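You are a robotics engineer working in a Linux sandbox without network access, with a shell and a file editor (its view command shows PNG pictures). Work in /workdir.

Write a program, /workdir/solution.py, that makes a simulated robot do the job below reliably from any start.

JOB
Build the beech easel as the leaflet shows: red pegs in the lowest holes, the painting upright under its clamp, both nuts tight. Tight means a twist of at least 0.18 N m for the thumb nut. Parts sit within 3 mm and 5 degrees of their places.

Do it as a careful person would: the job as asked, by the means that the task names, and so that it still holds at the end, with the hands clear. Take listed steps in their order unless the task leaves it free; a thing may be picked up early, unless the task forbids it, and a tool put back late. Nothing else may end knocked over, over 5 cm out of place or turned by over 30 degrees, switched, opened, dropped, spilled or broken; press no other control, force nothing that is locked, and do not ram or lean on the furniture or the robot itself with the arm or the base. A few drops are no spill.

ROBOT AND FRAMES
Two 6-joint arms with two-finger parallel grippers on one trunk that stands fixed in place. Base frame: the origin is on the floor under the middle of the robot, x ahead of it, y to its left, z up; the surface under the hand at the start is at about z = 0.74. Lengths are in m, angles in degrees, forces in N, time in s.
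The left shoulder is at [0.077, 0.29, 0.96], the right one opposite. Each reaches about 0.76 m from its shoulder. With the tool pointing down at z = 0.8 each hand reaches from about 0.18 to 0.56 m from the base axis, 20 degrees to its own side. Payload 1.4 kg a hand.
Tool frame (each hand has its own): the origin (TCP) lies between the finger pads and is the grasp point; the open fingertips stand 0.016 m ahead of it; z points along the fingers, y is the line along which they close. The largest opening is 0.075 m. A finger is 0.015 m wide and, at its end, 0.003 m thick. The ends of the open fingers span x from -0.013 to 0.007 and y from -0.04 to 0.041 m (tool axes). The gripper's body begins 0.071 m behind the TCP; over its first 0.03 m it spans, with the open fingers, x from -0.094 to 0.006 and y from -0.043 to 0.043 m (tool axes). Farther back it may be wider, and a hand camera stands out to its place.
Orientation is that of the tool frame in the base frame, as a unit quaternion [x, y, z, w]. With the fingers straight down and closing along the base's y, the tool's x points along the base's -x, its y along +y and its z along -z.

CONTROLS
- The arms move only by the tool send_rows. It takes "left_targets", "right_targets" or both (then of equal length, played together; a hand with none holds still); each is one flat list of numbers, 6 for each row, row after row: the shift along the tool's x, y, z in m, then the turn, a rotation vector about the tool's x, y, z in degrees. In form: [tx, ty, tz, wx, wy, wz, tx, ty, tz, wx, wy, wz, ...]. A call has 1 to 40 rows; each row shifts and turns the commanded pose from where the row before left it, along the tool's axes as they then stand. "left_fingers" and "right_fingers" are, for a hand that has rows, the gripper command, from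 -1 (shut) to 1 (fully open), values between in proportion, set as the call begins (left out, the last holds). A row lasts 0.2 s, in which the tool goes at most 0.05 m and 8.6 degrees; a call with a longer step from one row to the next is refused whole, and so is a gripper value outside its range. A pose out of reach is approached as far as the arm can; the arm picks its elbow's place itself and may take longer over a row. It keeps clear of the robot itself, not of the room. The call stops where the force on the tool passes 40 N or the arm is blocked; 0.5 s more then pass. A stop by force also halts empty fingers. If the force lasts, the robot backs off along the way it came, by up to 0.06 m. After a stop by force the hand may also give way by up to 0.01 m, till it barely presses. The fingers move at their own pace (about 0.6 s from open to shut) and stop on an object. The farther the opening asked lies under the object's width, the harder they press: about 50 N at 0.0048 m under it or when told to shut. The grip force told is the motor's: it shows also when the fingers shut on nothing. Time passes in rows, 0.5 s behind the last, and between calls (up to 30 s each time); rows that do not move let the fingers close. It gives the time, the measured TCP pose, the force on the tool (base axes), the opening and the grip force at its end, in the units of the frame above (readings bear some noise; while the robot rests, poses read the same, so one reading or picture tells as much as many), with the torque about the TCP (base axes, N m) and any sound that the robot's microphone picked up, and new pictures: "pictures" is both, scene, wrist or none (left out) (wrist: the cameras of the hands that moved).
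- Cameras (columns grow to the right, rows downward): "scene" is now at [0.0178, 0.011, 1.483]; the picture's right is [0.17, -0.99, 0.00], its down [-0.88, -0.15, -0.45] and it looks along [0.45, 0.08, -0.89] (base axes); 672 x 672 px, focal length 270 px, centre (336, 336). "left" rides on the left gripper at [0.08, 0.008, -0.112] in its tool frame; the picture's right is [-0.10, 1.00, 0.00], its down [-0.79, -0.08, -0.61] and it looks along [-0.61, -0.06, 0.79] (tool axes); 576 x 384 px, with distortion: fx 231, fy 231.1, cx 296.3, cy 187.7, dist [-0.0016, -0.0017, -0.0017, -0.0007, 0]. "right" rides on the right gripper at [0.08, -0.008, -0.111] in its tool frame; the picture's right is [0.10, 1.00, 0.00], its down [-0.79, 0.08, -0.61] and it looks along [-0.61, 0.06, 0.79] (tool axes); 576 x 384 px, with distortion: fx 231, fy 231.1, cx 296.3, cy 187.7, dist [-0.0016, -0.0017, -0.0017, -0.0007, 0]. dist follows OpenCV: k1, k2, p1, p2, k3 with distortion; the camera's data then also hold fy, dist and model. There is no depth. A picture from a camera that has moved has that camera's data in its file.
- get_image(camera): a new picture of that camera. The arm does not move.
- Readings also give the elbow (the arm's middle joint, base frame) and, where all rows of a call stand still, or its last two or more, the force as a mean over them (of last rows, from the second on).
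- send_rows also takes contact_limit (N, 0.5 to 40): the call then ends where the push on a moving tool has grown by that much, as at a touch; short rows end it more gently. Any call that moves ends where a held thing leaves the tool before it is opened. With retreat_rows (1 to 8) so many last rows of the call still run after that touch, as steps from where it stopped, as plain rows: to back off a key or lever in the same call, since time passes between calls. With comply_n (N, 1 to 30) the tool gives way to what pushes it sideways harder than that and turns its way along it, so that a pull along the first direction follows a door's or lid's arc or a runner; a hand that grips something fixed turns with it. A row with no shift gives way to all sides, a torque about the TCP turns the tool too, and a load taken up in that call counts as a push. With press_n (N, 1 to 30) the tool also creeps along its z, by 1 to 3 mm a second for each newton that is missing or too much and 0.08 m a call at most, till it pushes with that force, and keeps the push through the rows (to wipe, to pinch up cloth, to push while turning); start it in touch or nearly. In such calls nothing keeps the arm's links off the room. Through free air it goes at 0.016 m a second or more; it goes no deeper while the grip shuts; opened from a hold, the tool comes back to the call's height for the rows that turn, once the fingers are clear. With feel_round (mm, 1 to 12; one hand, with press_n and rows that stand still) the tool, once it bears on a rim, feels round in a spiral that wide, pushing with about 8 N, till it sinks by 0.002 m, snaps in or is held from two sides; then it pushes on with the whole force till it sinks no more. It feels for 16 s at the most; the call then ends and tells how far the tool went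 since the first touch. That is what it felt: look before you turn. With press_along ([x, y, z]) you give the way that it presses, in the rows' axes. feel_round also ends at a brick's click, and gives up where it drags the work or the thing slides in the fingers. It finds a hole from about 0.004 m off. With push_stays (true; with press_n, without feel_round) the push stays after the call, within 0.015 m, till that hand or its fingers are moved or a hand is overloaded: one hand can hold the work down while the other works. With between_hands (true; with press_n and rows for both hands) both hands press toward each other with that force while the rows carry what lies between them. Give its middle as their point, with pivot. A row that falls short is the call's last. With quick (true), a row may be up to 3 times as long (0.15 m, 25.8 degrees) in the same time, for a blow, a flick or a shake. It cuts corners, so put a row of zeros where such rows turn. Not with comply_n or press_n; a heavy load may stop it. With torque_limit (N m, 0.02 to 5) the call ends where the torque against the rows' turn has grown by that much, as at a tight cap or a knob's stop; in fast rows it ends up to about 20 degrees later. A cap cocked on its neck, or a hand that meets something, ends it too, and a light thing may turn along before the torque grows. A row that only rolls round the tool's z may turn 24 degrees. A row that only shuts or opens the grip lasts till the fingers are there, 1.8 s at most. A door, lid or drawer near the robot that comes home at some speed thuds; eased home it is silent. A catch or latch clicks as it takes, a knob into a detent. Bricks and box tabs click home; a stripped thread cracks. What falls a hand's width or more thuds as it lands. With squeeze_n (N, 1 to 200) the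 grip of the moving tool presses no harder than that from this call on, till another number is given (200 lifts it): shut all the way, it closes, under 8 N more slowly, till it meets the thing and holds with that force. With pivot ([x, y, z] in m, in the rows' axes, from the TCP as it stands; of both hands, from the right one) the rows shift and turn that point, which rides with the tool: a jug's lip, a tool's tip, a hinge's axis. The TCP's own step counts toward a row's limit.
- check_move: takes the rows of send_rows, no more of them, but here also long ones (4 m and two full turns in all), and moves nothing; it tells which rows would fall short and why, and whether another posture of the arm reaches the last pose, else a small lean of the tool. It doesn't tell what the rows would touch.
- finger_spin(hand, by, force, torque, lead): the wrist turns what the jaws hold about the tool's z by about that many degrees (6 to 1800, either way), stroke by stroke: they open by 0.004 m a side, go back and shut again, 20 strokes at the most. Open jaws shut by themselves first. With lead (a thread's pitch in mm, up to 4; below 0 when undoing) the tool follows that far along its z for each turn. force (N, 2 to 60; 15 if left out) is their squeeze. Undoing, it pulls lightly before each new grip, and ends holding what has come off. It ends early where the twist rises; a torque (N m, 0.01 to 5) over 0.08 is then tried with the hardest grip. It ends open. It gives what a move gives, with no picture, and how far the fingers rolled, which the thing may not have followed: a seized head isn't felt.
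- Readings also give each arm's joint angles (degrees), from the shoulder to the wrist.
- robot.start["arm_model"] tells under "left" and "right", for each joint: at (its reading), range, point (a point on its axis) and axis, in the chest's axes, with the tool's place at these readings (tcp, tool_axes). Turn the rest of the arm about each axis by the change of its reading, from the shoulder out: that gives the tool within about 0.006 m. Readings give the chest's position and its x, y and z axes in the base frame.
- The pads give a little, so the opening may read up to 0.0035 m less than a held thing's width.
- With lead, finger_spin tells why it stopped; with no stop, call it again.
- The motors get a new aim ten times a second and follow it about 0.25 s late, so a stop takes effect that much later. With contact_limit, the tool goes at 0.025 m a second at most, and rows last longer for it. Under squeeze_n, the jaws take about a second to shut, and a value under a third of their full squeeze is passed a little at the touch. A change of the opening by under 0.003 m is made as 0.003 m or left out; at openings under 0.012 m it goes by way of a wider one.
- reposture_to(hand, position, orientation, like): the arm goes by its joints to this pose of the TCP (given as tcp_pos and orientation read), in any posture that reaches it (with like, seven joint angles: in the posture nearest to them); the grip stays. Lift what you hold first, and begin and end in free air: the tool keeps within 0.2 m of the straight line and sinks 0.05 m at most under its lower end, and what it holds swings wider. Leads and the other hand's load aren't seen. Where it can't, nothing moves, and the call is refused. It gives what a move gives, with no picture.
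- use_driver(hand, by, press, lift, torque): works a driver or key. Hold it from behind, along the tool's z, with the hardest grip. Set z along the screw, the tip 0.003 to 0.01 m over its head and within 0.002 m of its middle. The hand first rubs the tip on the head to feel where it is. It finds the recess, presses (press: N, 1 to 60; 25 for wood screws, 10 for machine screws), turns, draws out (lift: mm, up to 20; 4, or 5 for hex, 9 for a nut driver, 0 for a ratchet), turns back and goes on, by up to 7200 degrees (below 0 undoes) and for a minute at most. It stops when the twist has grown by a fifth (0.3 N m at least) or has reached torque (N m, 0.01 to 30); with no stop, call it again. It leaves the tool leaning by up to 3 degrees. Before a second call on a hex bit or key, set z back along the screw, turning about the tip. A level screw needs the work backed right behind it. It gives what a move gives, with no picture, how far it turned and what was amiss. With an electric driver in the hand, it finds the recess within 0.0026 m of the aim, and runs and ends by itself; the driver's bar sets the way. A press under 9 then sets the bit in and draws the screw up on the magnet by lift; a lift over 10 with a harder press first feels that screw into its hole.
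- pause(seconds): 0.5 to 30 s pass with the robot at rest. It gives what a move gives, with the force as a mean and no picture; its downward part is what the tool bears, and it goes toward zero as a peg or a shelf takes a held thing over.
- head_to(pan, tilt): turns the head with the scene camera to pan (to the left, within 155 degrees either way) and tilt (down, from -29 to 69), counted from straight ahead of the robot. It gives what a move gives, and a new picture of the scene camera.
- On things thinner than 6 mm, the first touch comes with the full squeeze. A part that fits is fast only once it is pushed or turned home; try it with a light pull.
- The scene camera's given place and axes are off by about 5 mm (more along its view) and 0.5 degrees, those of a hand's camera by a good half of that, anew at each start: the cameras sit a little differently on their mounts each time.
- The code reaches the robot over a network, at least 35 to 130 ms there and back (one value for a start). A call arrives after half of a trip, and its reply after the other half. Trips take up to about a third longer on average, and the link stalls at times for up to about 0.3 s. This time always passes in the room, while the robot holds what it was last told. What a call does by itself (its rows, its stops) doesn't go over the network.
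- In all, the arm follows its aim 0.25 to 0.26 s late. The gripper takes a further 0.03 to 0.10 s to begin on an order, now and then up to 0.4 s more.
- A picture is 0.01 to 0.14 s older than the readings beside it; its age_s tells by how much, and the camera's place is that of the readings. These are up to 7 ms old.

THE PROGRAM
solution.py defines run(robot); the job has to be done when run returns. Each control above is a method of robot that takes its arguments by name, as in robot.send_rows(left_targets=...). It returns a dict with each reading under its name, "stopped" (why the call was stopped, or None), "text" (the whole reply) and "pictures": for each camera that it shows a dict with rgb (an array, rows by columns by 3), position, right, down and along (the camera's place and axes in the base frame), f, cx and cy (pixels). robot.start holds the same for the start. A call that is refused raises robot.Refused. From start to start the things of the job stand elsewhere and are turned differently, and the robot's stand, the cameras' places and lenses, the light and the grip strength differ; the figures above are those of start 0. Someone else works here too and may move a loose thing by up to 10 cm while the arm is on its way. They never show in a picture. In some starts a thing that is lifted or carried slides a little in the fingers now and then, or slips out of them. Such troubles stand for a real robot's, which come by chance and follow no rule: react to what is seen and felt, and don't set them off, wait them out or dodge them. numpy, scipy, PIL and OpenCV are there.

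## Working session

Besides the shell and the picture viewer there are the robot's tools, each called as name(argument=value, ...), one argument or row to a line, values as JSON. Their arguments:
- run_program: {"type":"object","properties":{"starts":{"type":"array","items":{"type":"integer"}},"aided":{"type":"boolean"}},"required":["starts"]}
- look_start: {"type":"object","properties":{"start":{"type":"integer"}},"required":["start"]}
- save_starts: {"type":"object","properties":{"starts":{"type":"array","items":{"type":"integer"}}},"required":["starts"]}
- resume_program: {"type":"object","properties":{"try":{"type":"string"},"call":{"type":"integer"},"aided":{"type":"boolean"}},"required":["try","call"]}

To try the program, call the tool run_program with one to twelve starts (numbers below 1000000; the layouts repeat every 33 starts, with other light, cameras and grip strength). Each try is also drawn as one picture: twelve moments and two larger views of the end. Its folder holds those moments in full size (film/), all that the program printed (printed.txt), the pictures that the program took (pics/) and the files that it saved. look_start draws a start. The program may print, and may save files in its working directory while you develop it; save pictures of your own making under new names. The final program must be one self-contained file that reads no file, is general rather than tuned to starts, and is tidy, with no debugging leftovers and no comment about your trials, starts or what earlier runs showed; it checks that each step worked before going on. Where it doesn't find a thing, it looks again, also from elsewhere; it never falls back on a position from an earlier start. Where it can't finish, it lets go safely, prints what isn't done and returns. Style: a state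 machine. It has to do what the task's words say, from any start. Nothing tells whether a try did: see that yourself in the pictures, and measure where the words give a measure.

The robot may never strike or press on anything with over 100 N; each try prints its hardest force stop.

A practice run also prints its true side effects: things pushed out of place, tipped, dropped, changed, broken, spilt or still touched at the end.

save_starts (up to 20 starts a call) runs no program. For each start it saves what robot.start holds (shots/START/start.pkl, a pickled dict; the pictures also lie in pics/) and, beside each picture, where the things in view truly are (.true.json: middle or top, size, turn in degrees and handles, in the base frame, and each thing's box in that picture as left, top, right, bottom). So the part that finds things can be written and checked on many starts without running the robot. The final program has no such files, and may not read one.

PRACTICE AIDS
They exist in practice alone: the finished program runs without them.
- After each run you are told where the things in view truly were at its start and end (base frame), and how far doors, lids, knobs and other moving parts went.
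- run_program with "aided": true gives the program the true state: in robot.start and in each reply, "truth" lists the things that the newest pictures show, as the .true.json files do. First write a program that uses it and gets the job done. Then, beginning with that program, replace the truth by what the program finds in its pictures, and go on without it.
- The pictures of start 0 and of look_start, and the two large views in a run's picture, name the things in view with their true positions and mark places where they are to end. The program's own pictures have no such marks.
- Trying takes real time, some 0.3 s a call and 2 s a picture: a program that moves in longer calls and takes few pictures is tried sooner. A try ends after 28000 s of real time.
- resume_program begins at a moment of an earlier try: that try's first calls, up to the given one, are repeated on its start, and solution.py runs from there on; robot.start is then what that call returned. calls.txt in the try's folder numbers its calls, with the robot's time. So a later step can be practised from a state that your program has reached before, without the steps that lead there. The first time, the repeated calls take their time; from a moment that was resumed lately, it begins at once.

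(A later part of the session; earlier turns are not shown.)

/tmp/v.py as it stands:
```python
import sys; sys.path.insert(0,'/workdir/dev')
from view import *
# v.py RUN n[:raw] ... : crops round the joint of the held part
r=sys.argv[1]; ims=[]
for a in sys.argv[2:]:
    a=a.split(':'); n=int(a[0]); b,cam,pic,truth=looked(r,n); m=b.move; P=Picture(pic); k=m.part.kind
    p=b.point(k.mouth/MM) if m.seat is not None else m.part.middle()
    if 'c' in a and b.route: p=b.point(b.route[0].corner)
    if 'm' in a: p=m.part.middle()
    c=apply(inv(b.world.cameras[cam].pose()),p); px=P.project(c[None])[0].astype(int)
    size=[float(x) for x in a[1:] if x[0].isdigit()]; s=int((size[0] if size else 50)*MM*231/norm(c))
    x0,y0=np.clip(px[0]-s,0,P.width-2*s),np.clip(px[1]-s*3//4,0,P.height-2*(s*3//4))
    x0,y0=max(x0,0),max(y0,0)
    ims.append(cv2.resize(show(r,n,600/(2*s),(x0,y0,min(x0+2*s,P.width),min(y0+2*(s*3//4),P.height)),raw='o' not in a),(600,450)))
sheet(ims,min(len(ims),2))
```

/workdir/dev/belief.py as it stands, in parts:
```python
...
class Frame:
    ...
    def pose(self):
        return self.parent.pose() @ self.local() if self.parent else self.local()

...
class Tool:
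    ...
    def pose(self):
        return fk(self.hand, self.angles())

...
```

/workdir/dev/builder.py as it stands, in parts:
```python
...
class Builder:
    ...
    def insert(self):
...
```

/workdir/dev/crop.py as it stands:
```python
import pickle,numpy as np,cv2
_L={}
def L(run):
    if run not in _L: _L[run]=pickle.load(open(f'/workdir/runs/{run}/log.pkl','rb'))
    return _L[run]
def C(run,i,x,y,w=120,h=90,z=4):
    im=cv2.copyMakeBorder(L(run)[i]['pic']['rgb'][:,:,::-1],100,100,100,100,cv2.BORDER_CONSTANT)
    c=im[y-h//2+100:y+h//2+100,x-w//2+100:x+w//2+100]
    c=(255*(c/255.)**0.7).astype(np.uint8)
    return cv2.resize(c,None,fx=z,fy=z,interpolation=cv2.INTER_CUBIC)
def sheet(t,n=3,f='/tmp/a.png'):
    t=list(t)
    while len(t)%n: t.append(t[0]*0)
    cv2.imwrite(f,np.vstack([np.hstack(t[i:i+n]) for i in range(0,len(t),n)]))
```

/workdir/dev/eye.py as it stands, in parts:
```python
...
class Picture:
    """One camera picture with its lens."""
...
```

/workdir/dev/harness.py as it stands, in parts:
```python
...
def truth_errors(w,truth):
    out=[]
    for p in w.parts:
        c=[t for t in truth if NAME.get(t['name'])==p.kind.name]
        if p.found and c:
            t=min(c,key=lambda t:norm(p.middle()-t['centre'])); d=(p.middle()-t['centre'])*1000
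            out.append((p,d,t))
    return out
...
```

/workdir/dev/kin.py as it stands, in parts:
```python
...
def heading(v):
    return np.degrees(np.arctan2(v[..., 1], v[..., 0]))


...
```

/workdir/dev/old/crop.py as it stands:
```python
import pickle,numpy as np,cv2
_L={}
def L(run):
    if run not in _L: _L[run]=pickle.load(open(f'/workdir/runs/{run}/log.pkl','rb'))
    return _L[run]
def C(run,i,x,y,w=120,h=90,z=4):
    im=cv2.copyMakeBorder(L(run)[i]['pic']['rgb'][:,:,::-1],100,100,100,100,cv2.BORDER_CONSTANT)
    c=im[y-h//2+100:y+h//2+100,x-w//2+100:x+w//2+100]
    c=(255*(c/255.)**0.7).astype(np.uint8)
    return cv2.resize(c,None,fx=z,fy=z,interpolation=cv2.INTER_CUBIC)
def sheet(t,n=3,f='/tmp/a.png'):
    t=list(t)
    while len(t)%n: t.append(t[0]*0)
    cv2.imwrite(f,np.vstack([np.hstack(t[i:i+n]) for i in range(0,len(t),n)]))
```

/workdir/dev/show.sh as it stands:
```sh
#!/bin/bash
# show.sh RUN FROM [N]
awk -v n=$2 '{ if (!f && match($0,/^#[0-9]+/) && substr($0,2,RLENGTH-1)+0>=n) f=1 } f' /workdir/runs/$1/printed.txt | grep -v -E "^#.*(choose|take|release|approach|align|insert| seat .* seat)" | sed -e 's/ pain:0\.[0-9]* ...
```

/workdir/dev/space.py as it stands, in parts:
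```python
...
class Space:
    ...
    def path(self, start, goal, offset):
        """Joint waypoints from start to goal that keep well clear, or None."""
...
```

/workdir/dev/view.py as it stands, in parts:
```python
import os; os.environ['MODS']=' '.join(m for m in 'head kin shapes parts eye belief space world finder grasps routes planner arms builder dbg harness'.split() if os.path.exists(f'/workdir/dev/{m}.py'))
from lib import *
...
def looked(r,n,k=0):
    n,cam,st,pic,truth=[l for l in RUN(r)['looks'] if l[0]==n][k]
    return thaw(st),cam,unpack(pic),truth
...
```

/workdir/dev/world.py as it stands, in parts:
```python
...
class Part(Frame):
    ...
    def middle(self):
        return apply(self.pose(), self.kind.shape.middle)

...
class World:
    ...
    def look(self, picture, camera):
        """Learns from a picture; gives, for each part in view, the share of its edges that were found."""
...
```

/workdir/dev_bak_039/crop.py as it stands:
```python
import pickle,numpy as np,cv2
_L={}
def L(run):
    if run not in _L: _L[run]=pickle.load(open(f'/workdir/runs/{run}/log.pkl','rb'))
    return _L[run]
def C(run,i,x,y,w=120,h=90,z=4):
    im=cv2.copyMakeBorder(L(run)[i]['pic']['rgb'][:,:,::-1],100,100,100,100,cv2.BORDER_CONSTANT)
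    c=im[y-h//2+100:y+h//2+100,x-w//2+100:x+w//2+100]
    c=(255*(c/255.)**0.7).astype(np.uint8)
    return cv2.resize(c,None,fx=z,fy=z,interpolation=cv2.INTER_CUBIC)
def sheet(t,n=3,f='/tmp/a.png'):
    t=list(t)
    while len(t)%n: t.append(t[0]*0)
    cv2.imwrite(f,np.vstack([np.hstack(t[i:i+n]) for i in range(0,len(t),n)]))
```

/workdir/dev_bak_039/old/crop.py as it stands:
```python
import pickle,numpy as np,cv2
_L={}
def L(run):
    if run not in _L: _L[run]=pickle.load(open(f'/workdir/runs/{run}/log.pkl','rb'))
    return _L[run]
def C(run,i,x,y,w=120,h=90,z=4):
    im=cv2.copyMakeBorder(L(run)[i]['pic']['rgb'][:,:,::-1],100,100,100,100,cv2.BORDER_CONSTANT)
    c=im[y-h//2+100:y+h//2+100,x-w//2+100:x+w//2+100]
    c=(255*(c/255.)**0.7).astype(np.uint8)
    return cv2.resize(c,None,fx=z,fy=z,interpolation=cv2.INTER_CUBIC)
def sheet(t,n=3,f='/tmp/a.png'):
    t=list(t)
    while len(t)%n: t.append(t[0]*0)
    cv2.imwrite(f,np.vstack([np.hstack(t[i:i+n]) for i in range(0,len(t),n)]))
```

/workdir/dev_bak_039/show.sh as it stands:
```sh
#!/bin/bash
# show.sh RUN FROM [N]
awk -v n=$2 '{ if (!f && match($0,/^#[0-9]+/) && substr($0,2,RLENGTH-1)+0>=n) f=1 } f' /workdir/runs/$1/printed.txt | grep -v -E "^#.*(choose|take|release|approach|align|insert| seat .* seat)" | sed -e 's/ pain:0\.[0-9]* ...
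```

View /tmp/a.png

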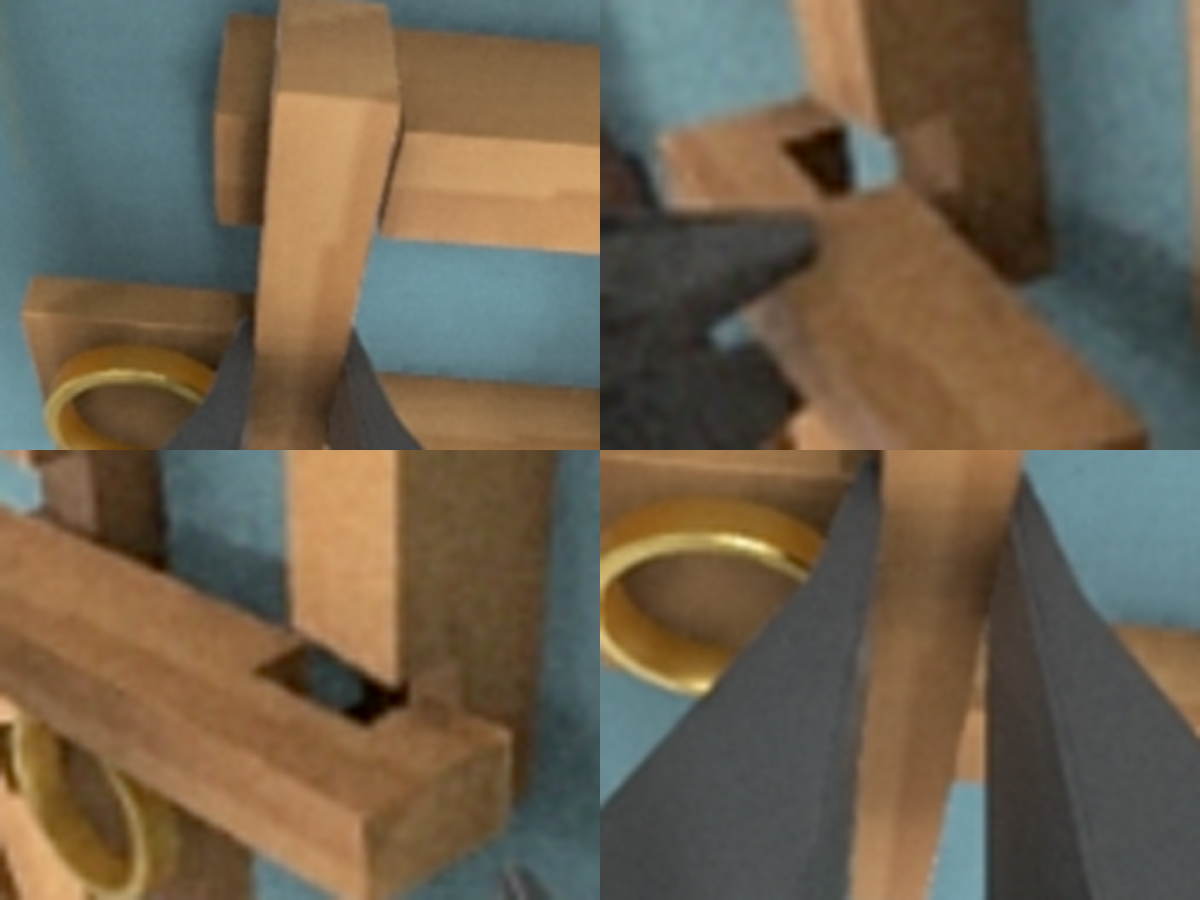

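```bash
cd /workdir; dev/show.sh 039_start4 149 100 | sed -e 's/ sill \[.*//' | grep -v "^  look" | head -80
```

```text
  settle 2.1 0.9 [ 0.5  0.5  0.3 -0.5  0.3  0. ]
#155 437s offer foot right seat 0
#156 441s look_on foot right seat 0
  eye2#158 foot:0.48 foot:0.33 nut:0.07 cup:0.39 err [-1.2  1.1 -0.2]
  eye2#161 foot:0.56 foot:0.38 cup:0.40 err [-1.4  1.3  0.7]
   #163 r0 -3.5 5 31 / -10 12 0  at -2.6 5.8 30.6 / -9.3 13.1 0  F 0 -1 -2
   #164 r0 -3.5 5 25.8 / -10 12 0  at -3.9 5 26.1 / -9 14 0.3  F 0 0 -1
   #167 r0 4 5 25.8 / -10 12 0  at 3.4 4.5 25.7 / -9.2 12.6 0.2  F -1 -0 -0
   #169 r0 3.5 5 20 / -10 9.6 0  at 0.7 6.7 22.9 / -6.2 9.8 0.3  F 0 0 2
   #170 r0 0 5 17 / -10 -0 -0  at 3.3 7.4 16.8 / -9.5 -0.7 0.2  F 1 -1 -1
  eye2#172 foot:0.52 foot:0.28 cup:0.39 err [-1.6  1.1 -0.4]
   #172 r0 SEEN h=14.5  at -0.1 9 16.9 / -9.2 -0.5 0.2  F -0 -0 -1
  eye2#175 foot:0.53 foot:0.24 cup:0.40 err [-1.6  1.3 -0.3]
   #177 r0 0 4 16.4 / -10 -0 -0  at 0.4 4.4 17 / -9.2 -1.6 -0.2  F 1 -0 -1
   #180 r0 0 -4 16.4 / -10 0 1  at -0.4 -2.8 16.7 / -11 -0.7 1  F 2 -1 -0
   #182 r0 0 -3.5 9.5 / -8 0 1.5  at -1 0.2 13 / -9.4 -0.1 1.5  F 1 -0 3
   #183 r0 0 0 6 / 0 0 1.5  at -1.9 0.5 13 / 0.4 0.5 1.7  F -0 -0 4
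  eye2#185 foot:0.76 foot:0.27 err [-0.8  0.9 -0.1]
   #185 r0 SEEN h=14.7  at -0.1 3.4 14.6 / 0.6 0.2 0.5  F 2 -1 4
  eye2#188 foot:0.58 foot:0.35 cup:0.40 err [-0.9  0.1  0.2]
   #191 r0 0 4 16.4 / -10 -0 -0  at 0.5 5.8 17 / -8.1 -1.6 -0.1  F 1 -0 -0
   #193 r0 0 -4 16.4 / -10 0 1  at 0.1 -3.4 16.2 / -11.8 1 1.1  F -1 0 -1
   #195 r0 0 -3.5 9.5 / -8 0 1.5  at -0.1 -0.4 13.5 / -7.5 0.4 1.4  F 0 -0 2
   #196 r0 0 0 6 / 0 0 1.5  at -1.1 -0.3 13 / -0.1 0.5 1.6  F 1 0 3
  eye2#198 foot:0.65 foot:0.26 cup:0.39 err [-0.7  0.7 -0.1]
   #198 r0 SEEN h=13.9  at -0.4 0.3 14 / -0.2 0.5 0.2  F -0 -0 4
  eye2#201 sill:0.23 foot:0.58 foot:0.04 err [-3.5  1.2  1.8]
   #204 r0 0 4 16.4 / -10 -0 -0  at -0.9 5.5 17.4 / -7.8 -1.8 -0  F 0 -1 -0
   #207 r0 0 -4 16.4 / -10 0 1  at -0.8 0.2 15 / -9.1 -1 1.1  F 1 1 -0
   #209 r0 0 -3.5 9.5 / -8 0 1.5  at -1.3 -2.2 11.1 / -8.7 -0 1.5  F 1 -2 2
   #210 r0 0 0 6 / 0 0 1.5  at -1.5 -0.3 10 / -0.3 0.6 1.5  F 2 -0 2
  eye2#212 foot:0.77 foot:0.29 err [-2.2  0.6  0.9]
   #212 r0 SEEN h=15.3  at -1.9 0.4 14 / 5.3 0.5 2.8  F 1 -1 1
  eye2#215 sill:0.34 foot:0.56 foot:0.07 err [-2.1  0.4  1.3]
   #218 r0 0 4 16.4 / -10 -0 -0  at -2.5 0.6 17.9 / -8.7 -0.6 0  F -0 0 1
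   #221 r0 0 -4 16.4 / -10 0 1  at -2.2 -0.8 17.3 / -8.7 0.1 1  F 1 -1 1
   #223 r0 0 -3.5 9.5 / -8 0 1.5  at -2.4 -3.7 12 / -8.3 1.1 1.4  F -1 -0 2
   #224 r0 0 0 6 / 0 0 1.5  at -3.7 -0.1 12.2 / -0.1 1 1.4  F -0 -1 3
  eye2#226 foot:0.76 foot:0.33 err [-1.   0.5  0.9]
   #226 r0 SEEN h=15.3  at -2 -0.3 13.9 / 5.6 0.3 2.4  F 1 1 3
  eye2#229 sill:0.32 foot:0.55 err [-1.8 -0.7  1.7]
   #232 r0 0 4 16.4 / -10 -0 -0  at -2.5 -0.1 18 / -9.5 0.1 -0  F -0 -0 0
   #235 r0 0 -4 16.4 / -10 0 1  at -2.4 -1.9 17.2 / -9.7 0.7 0.7  F 1 -0 1
   #237 r0 0 -3.5 9.5 / -8 0 1.5  at -1.8 -3 12.7 / -8.8 0.5 1.7  F 0 -0 2
   #238 r0 0 0 6 / 0 0 1.5  at -2.2 -0.7 11.9 / -0.2 1.1 1.6  F -1 -1 3
  eye2#240 foot:0.67 foot:0.16 cup:0.39 err [-3.5  0.2  1.7]
   #240 r0 SEEN h=15.5  at -3.4 -0.1 14.3 / 5 0.1 2  F 1 0 3
#240 611s withdraw foot right seat 0
#241 616s offer foot right seat 0
  eye2#244 foot:0.55 err [-0.9  0.2  0.5]
   #245 r1 3.5 5 31 / -10 -12 0  at 3.5 5.3 30.7 / -9 -12 0.1  F -2 1 -1
   #248 r1 3.5 5 25.8 / -10 -12 0  at 2.6 4.9 25.1 / -9.7 -10.2 0.1  F -1 1 -1
   #250 r1 -4 5 25.8 / -10 -12 0  at -3 5.1 25.9 / -8.3 -10.7 0.2  F -0 1 -1
   #252 r1 -3.5 5 20 / -10 -9.6 0  at -0.6 3.8 22.9 / -8.4 -10.1 0  F -0 1 1
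   #253 r1 0 5 17 / -10 -0 -0  at -0.7 4.7 14.8 / -10.2 0.4 -0.5  F 0 1 -0
  eye2#255 foot:0.52 err [-1.2  0.6  1. ]
   #255 r1 SEEN h=12.2  at -0.6 4.9 14.8 / -10.3 0.2 -0.9  F -0 -1 -1
  eye2#258 foot:0.55 err [-2.2 -0.1  1. ]
   #259 r1 0 4 16.4 / -10 -0 -0  at 0.4 4 15.8 / -11.1 1 0.1  F 0 1 -1
   #262 r1 0 -4 16.4 / -10 0 1  at 0.5 -3.3 16.2 / -11.1 -1.1 0.7  F 1 -1 1
   #264 r1 0 -3.5 9.5 / -8 0 1.5  at -0.4 -2 12.8 / -10.9 0.2 1.2  F 1 0 2
   #265 r1 0 0 6 / 0 0 1.5  at -0.3 -0.8 3.1 / -0.2 0 1.9  F -1 0 -1
  eye2#267 sill:0.36 foot:0.69 foot:0.30 err [-1.8 -0.1  0. ]
   #267 r1 SEEN h=3.0  at -1.1 -0.9 2.9 / 0.2 0 0.3  F 1 -0 -1
#267 663s slide foot right seat 0
  eye2#269 sill:0.40 foot:0.69 foot:0.29 err [-1.6 -0.1 -0.3]
   #269 r1 SEEN h=2.7  at -0.8 -0.8 2.7 / 0.3 0 0.3  F 1 0 1
  eye2#271 foot:0.63 foot:0.27 err [-1.4  0.1 -0.5]
   #271 r1 SEEN h=2.5  at -0.7 -0.6 2.5 / 0.4 -0 0.2  F 1 -1 3
  eye2#273 foot:0.73 foot:0.27 err [-1.2  0.1  0.1]
   #273 r1 SEEN h=3.3  at -0.3 -0.6 3.3 / 0.7 -0.3 0.2  F 3 -3 3
#273 673s let_go foot right seat 0
#276 680s check foot right seat 0
  eye2#277 foot:0.80 foot:0.32 err [-1.3  0.1  0.4]
```

```bash
cd /workdir; dev/show.sh 039_start17 388 95 | sed -e 's/ sill \[.*//' | cut -c1-120 | grep -v "^#.*offer" | head -75; python3 /tmp/v.py 039_start17 457:25 458:25 457:25:o 458:25:o
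```

```text
  look#390 peg:0.87 err [ 0.1  1.2 -0.1]
  look#391 peg:0.82 err [ 0.1  1.1 -0.1]
  settle 1.5 0.8 [-0.1 -0.5 -0.5  0.2 -0.1  0.1]
  look#395 peg:0.89 err [-0.8  0.5 -0.5]
  look#397 peg:0.79 err [-0.7 -0.5 -0.1]
#397 1078s look_on peg left seat 1
  eye2#399  err [-0.5 -1.2 -0.5]
  look#401 peg:0.85 err [-0.4 -1.1 -0.3]
  eye2#402  err [-0.4 -1.1 -0.3]
   #406 r0 -0 -24 -2.2 / -15 0 0  at 0.7 -23.6 -3 / -16.7 0.3 0.2  F -0 -1 -0
   #408 r0 -0 -20.3 -2.2 / -15 0 0  at -1.1 -20.1 -1.5 / -16.5 0.7 0.3  F 0 0 1
   #410 r0 0 -18 2.5 / -15 0 0  at -1.1 -19.6 1.8 / -15 0.6 0.4  F 0 0 1
   #411 r0 0 -16 2 / -7.5 0 0  at 0.3 -16.7 -0.3 / -7.7 -0.4 0.1  F -0 0 -1
   #412 r0 0 -13 0.5 / 0 0 0  at -0.8 -12.3 -0.8 / 0.1 -0.1 -0.4  F 0 0 -1
  look#413 peg:0.83 err [ 0.4 -0.3  0.2]
  eye2#414  err [ 0.  -0.4  0. ]
   #414 r0 SEEN h=14.7  at -1.6 -14.7 -0.2 / 0.6 -0.1 -1.3  F -1 -0 -2
#414 1118s slide peg left seat 1
  look#415 peg:0.78 err [ 0.4 -0.7  0.4]
  eye2#416  err [ 0.1 -0.6  0.2]
   #416 r0 SEEN h=0.5  at -1 -0.5 -0.5 / -0.1 0.2 -0.4  F 0 -0 -2
  look#419 peg:0.79 err [ 0.3 -0.   0. ]
#419 1128s check peg left seat 1
  eye2#420  err [0.3 0.1 0. ]
  look#422 peg:0.90 err [1.3 0.8 0. ]
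  look#423 peg:0.78 err [1.3 0.8 0. ]
  settle 1.3 [-0.2 -0.7  1.  -0.2  0.   0.1]
  look#426 peg:0.85 err [ 0.8  0.6 -0.8]
#426 1151s lay peg right seat None
  look#427 peg:0.87 err [ 0.4  0.7 -0.6]
  look#431 peg:0.80 err [ 0.4  0.8 -0.1]
  look#435 peg:0.74 err [ 0.5  1.  -0. ]
  look#436 peg:0.78 cup:0.38 err [ 0.6  1.1 -0.1]
  settle 0.6 [-0.2  0.5 -0.1 -0.2 -0.1  0.2]
  look#439 peg:0.81 err [ 0.8  1.5 -0.9]
  look#441 peg:0.36 ledg:0.40 err [-0.5  0.1 -1. ]
#441 1209s look_on peg left seat 0
  eye2#443 err [-1.   0.4 -1.3]
  look#445 peg:0.36 err [-0.1  0.6 -1.2]
  eye2#446 err [-0.1  0.6 -1.2]
   #450 r1 -2.2 -24 -0 / 0 0 15  at -1.8 -24.2 -0.7 / -0.5 -0.4 14.9  F 0 -0 -1
   #452 r1 -2.2 -20.3 -0 / 0 0 15  at -0.1 -20.5 0.7 / 0.1 -1.2 14.9  F 1 -0 0
   #454 r1 2.5 -18 0 / 0 0 15  at 0.8 -19 0.7 / 0.1 -1.4 14.8  F -1 0 1
   #455 r1 2 -16 0 / 0 0 7.5  at -0.7 -19 -0 / -0.5 0.8 7.6  F 0 -0 -0
   #456 r1 0.5 -13 0 / 0 0 0  at -3.1 -16.1 0.5 / -0.5 0.9 0.3  F 0 -1 -0
  look#457 upri:0.38 ledg:0.33 head:0.34 err [-0.7  1.3 -1.4]
  eye2#458 err [-0.7  1.2 -1.5]
   #458 r1 SEEN h=21.4  at -5.1 -21.3 -1 / -0.6 0.9 1.7  F 0 0 0
#458 1254s withdraw peg left seat 0
  look#461 upri:0.38 err [ 0.2  0.5 -1.4]
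  eye2#462 err [ 0.4  0.7 -1.4]
   #463 r0 -0 -24 -2.2 / -15 0 0  at 0.6 -24.8 -1.6 / -14.4 -0.3 -0.1  F 1 -0 1
   #465 r0 -0 -20.3 -2.2 / -15 0 0  at 0.2 -20.8 -2.6 / -15 -0.3 -0.2  F 0 -0 0
   #467 r0 0 -18 2.5 / -15 0 0  at 0.3 -20.1 1.6 / -13 -0.3 -0.1  F 0 -1 -0
   #468 r0 0 -16 2 / -7.5 0 0  at 0.9 -19.5 0.3 / -8.2 -0.3 0.1  F 1 -0 -1
   #469 r0 0 -13 0.5 / 0 0 0  at -0.4 -17.4 -0.2 / -0.6 -0.3 0.5  F 1 -1 -0
  look#470 ledg:0.35 head:0.34 err [ 0.9  1.7 -1.2]
  eye2#471 err [ 0.9  1.8 -1.2]
   #471 r0 SEEN h=20.7  at -0.9 -20.7 -1.7 / -0.6 -0.4 1.2  F -0 -2 -0
#471 1285s withdraw peg left seat 0
  look#474 upri:0.37 err [ 0.6  0.8 -2. ]
  eye2#475 err [ 0.6  0.8 -2. ]
   #477 r0 -0 -24 -2.2 / -15 0 0  at 0.5 -24.2 -1.8 / -14.9 -0 0.1  F -0 0 0
   #479 r0 -0 -20.3 -2.2 / -15 0 0  at -0.2 -21.3 -2.1 / -15.2 -0 -0  F 2 0 -0
   #481 r0 0 -18 2.5 / -15 0 0  at 0 -20.7 0.7 / -13.9 0 0  F 0 -1 -1
   #482 r0 0 -16 2 / -7.5 0 0  at -0.5 -18.7 1.7 / -8.2 0 0.1  F 1 -0 1
   #483 r0 0 -13 0.5 / 0 0 0  at -2.1 -18.1 -0.2 / -0.4 0.2 0.4  F -0 -1 -0
  look#484 upri:0.36 ledg:0.40 head:0.37 err [-0.1  0.4 -0.9]
  eye2#485 err [-0.1  0.4 -0.9]
   #485 r0 SEEN h=21.5  at -3 -21.5 -1.2 / -0.4 0.3 0.9  F 1 -2 -0
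#485 1318s withdraw peg left seat 0
  look#488 peg:0.34 ledg:0.39 err [ 0.   0.8 -1.1]
  eye2#489 err [ 0.   0.8 -1.1]
   #491 r1 -2.2 -24 -0 / 0 0 15  at -1.6 -24.7 -0.1 / -0.2 -0.4 15.1  F 1 0 -1
   #493 r1 -2.2 -20.3 -0 / 0 0 15  at -3.7 -21.3 0.5 / -0.1 -0.2 15.2  F -1 -0 -2
```

View /tmp/a.png

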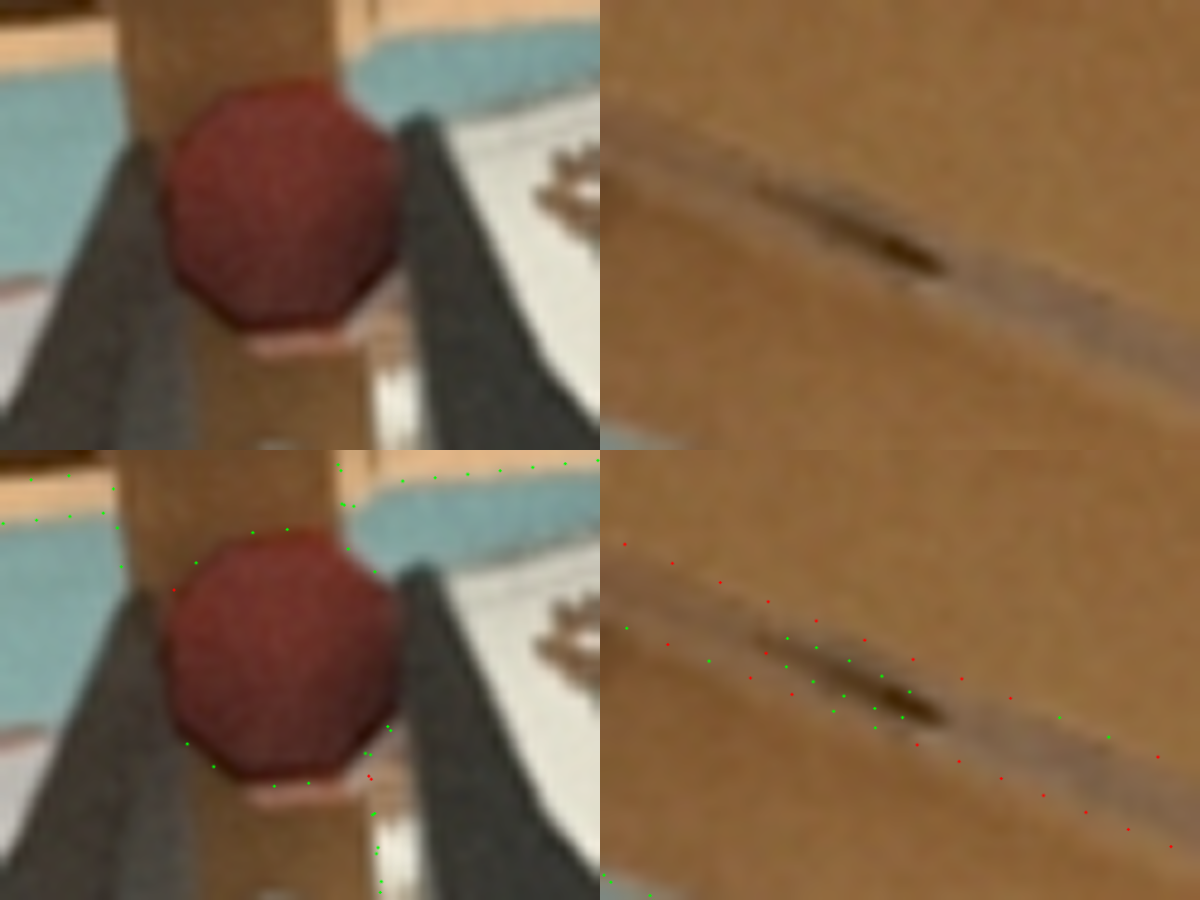

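```bash
cd /workdir/dev; cat > /tmp/c4.py <<'E'
import sys; sys.path.insert(0,'/workdir/dev')
from view import *
r=sys.argv[1]
for n in map(int,sys.argv[2:]):
    b,cam,pic,truth=looked(r,n); w=b.world; P=Picture(pic); w.look(P,cam); m=b.move; p=m.part
    E=truth_errors(w,truth); t=[t for q,d,t in E if q is p][0]
    T=p.pose(); tool=w.tools[m.hand].pose()
    print(n,cam,'true',t['centre'],t['yaw'],t['tilt'],'bel',(p.middle()*1000).round(1),'axis',np.degrees(np.arcsin(T[2,:3])).round(1),heading(T[:3,1]).round(1),'sd',(np.sqrt(np.diag(w.belief.covariance)[p.slots])*np.repeat([1000,57.3],3)).round(1))
    print('     ',[(q.kind.name[:4],d.round(1).tolist(),t['tilt']) for q,d,t in E if q.seat is not None and q.kind.name in('sill','upright')])
print(m.grasp.poses.round(3), np.degrees(np.arccos(-tool[2,2])))
E
python3 /tmp/c4.py 039_start17 436 439 441 445 457 461 474 488
```

```text
436 left true [0.364, 0.069, 0.748] -120.0 90 bel [368.4  67.2 748. ] axis [ 0. -0. 90.] -29.6 sd [0.3 0.3 0.  0.  0.  0.4]
      [('sill', [4.4, -0.5, 0.1], 0), ('upri', [3.8, -1.2, 0.8], 0), ('upri', [4.3, -0.8, 1.0], 0)]
439 left true [0.367, 0.065, 0.787] -119.0 89 bel [371.6  62.7 786.2] axis [ 0.4 -2.7 87.3] -29.8 sd [0.5 0.2 0.8 0.6 1.1 0.4]
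      [('sill', [4.5, -0.6, 0.1], 0), ('upri', [3.9, -1.2, 0.8], 0), ('upri', [4.4, -0.8, 1.0], 0)]
441 left true [0.455, 0.423, 0.791] -133.0 86 bel [459.9 422.6 790.1] axis [ 0.7 -0.2 89.2] -43.9 sd [0.5 0.2 0.7 0.6 0.7 0.4]
      [('sill', [4.5, -0.6, 0.1], 0), ('upri', [4.0, -1.2, 0.9], 0), ('upri', [4.4, -0.7, 1.2], 0)]
445 left true [0.455, 0.427, 0.792] -133.0 86 bel [459.9 425.9 790.8] axis [ 0.3 -0.4 89.5] -43.8 sd [0.4 0.2 0.7 0.6 0.6 0.4]
      [('sill', [4.5, -0.6, 0.1], 0), ('upri', [4.0, -0.9, 1.0], 0), ('upri', [5.2, 0.0, 1.4], 0)]
457 left true [0.467, 0.422, 0.793] -148.0 86 bel [471.6 421.6 791.6] axis [-1.  -0.7 88.8] -58.6 sd [0.4 0.1 0.6 0.6 0.6 0.4]
      [('sill', [3.3, 0.4, 0.1], 0), ('upri', [3.5, -0.6, 0.9], 0), ('upri', [1.8, 3.8, 0.3], 2)]
461 left true [0.46, 0.424, 0.795] -150.0 100 bel [463.8 423.4 793.6] axis [  0.3 -15.   75. ] -60.5 sd [0.4 0.1 0.6 0.6 0.6 0.4]
      [('sill', [3.6, -0.1, -0.0], 0), ('upri', [3.6, -0.8, 0.8], 0), ('upri', [6.2, -3.5, 0.4], 0)]
474 left true [0.461, 0.424, 0.796] -151.0 100 bel [464.6 423.5 794. ] axis [ -0.3 -15.3  74.7] -61.2 sd [0.4 0.1 0.5 0.5 0.5 0.4]
      [('sill', [3.8, 0.4, -0.0], 0), ('upri', [3.5, 0.4, 0.8], 0), ('upri', [5.6, -2.8, 0.5], 0)]
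488 left true [0.457, 0.422, 0.793] -136.0 85 bel [461.2 421.2 791.9] axis [ 0.2 -0.  89.8] -46.7 sd [0.3 0.1 0.5 0.5 0.5 0.4]
      [('sill', [3.8, -0.1, 0.0], 0), ('upri', [3.5, 0.3, 0.9], 0), ('upri', [6.0, -3.0, 1.3], 0)]
[[ 0.    -1.     0.     0.   ]
 [-0.643  0.     0.766 -0.02 ]
 [-0.766  0.    -0.643  0.01 ]
 [ 0.     0.     0.     1.   ]] 54.811571918500476
```

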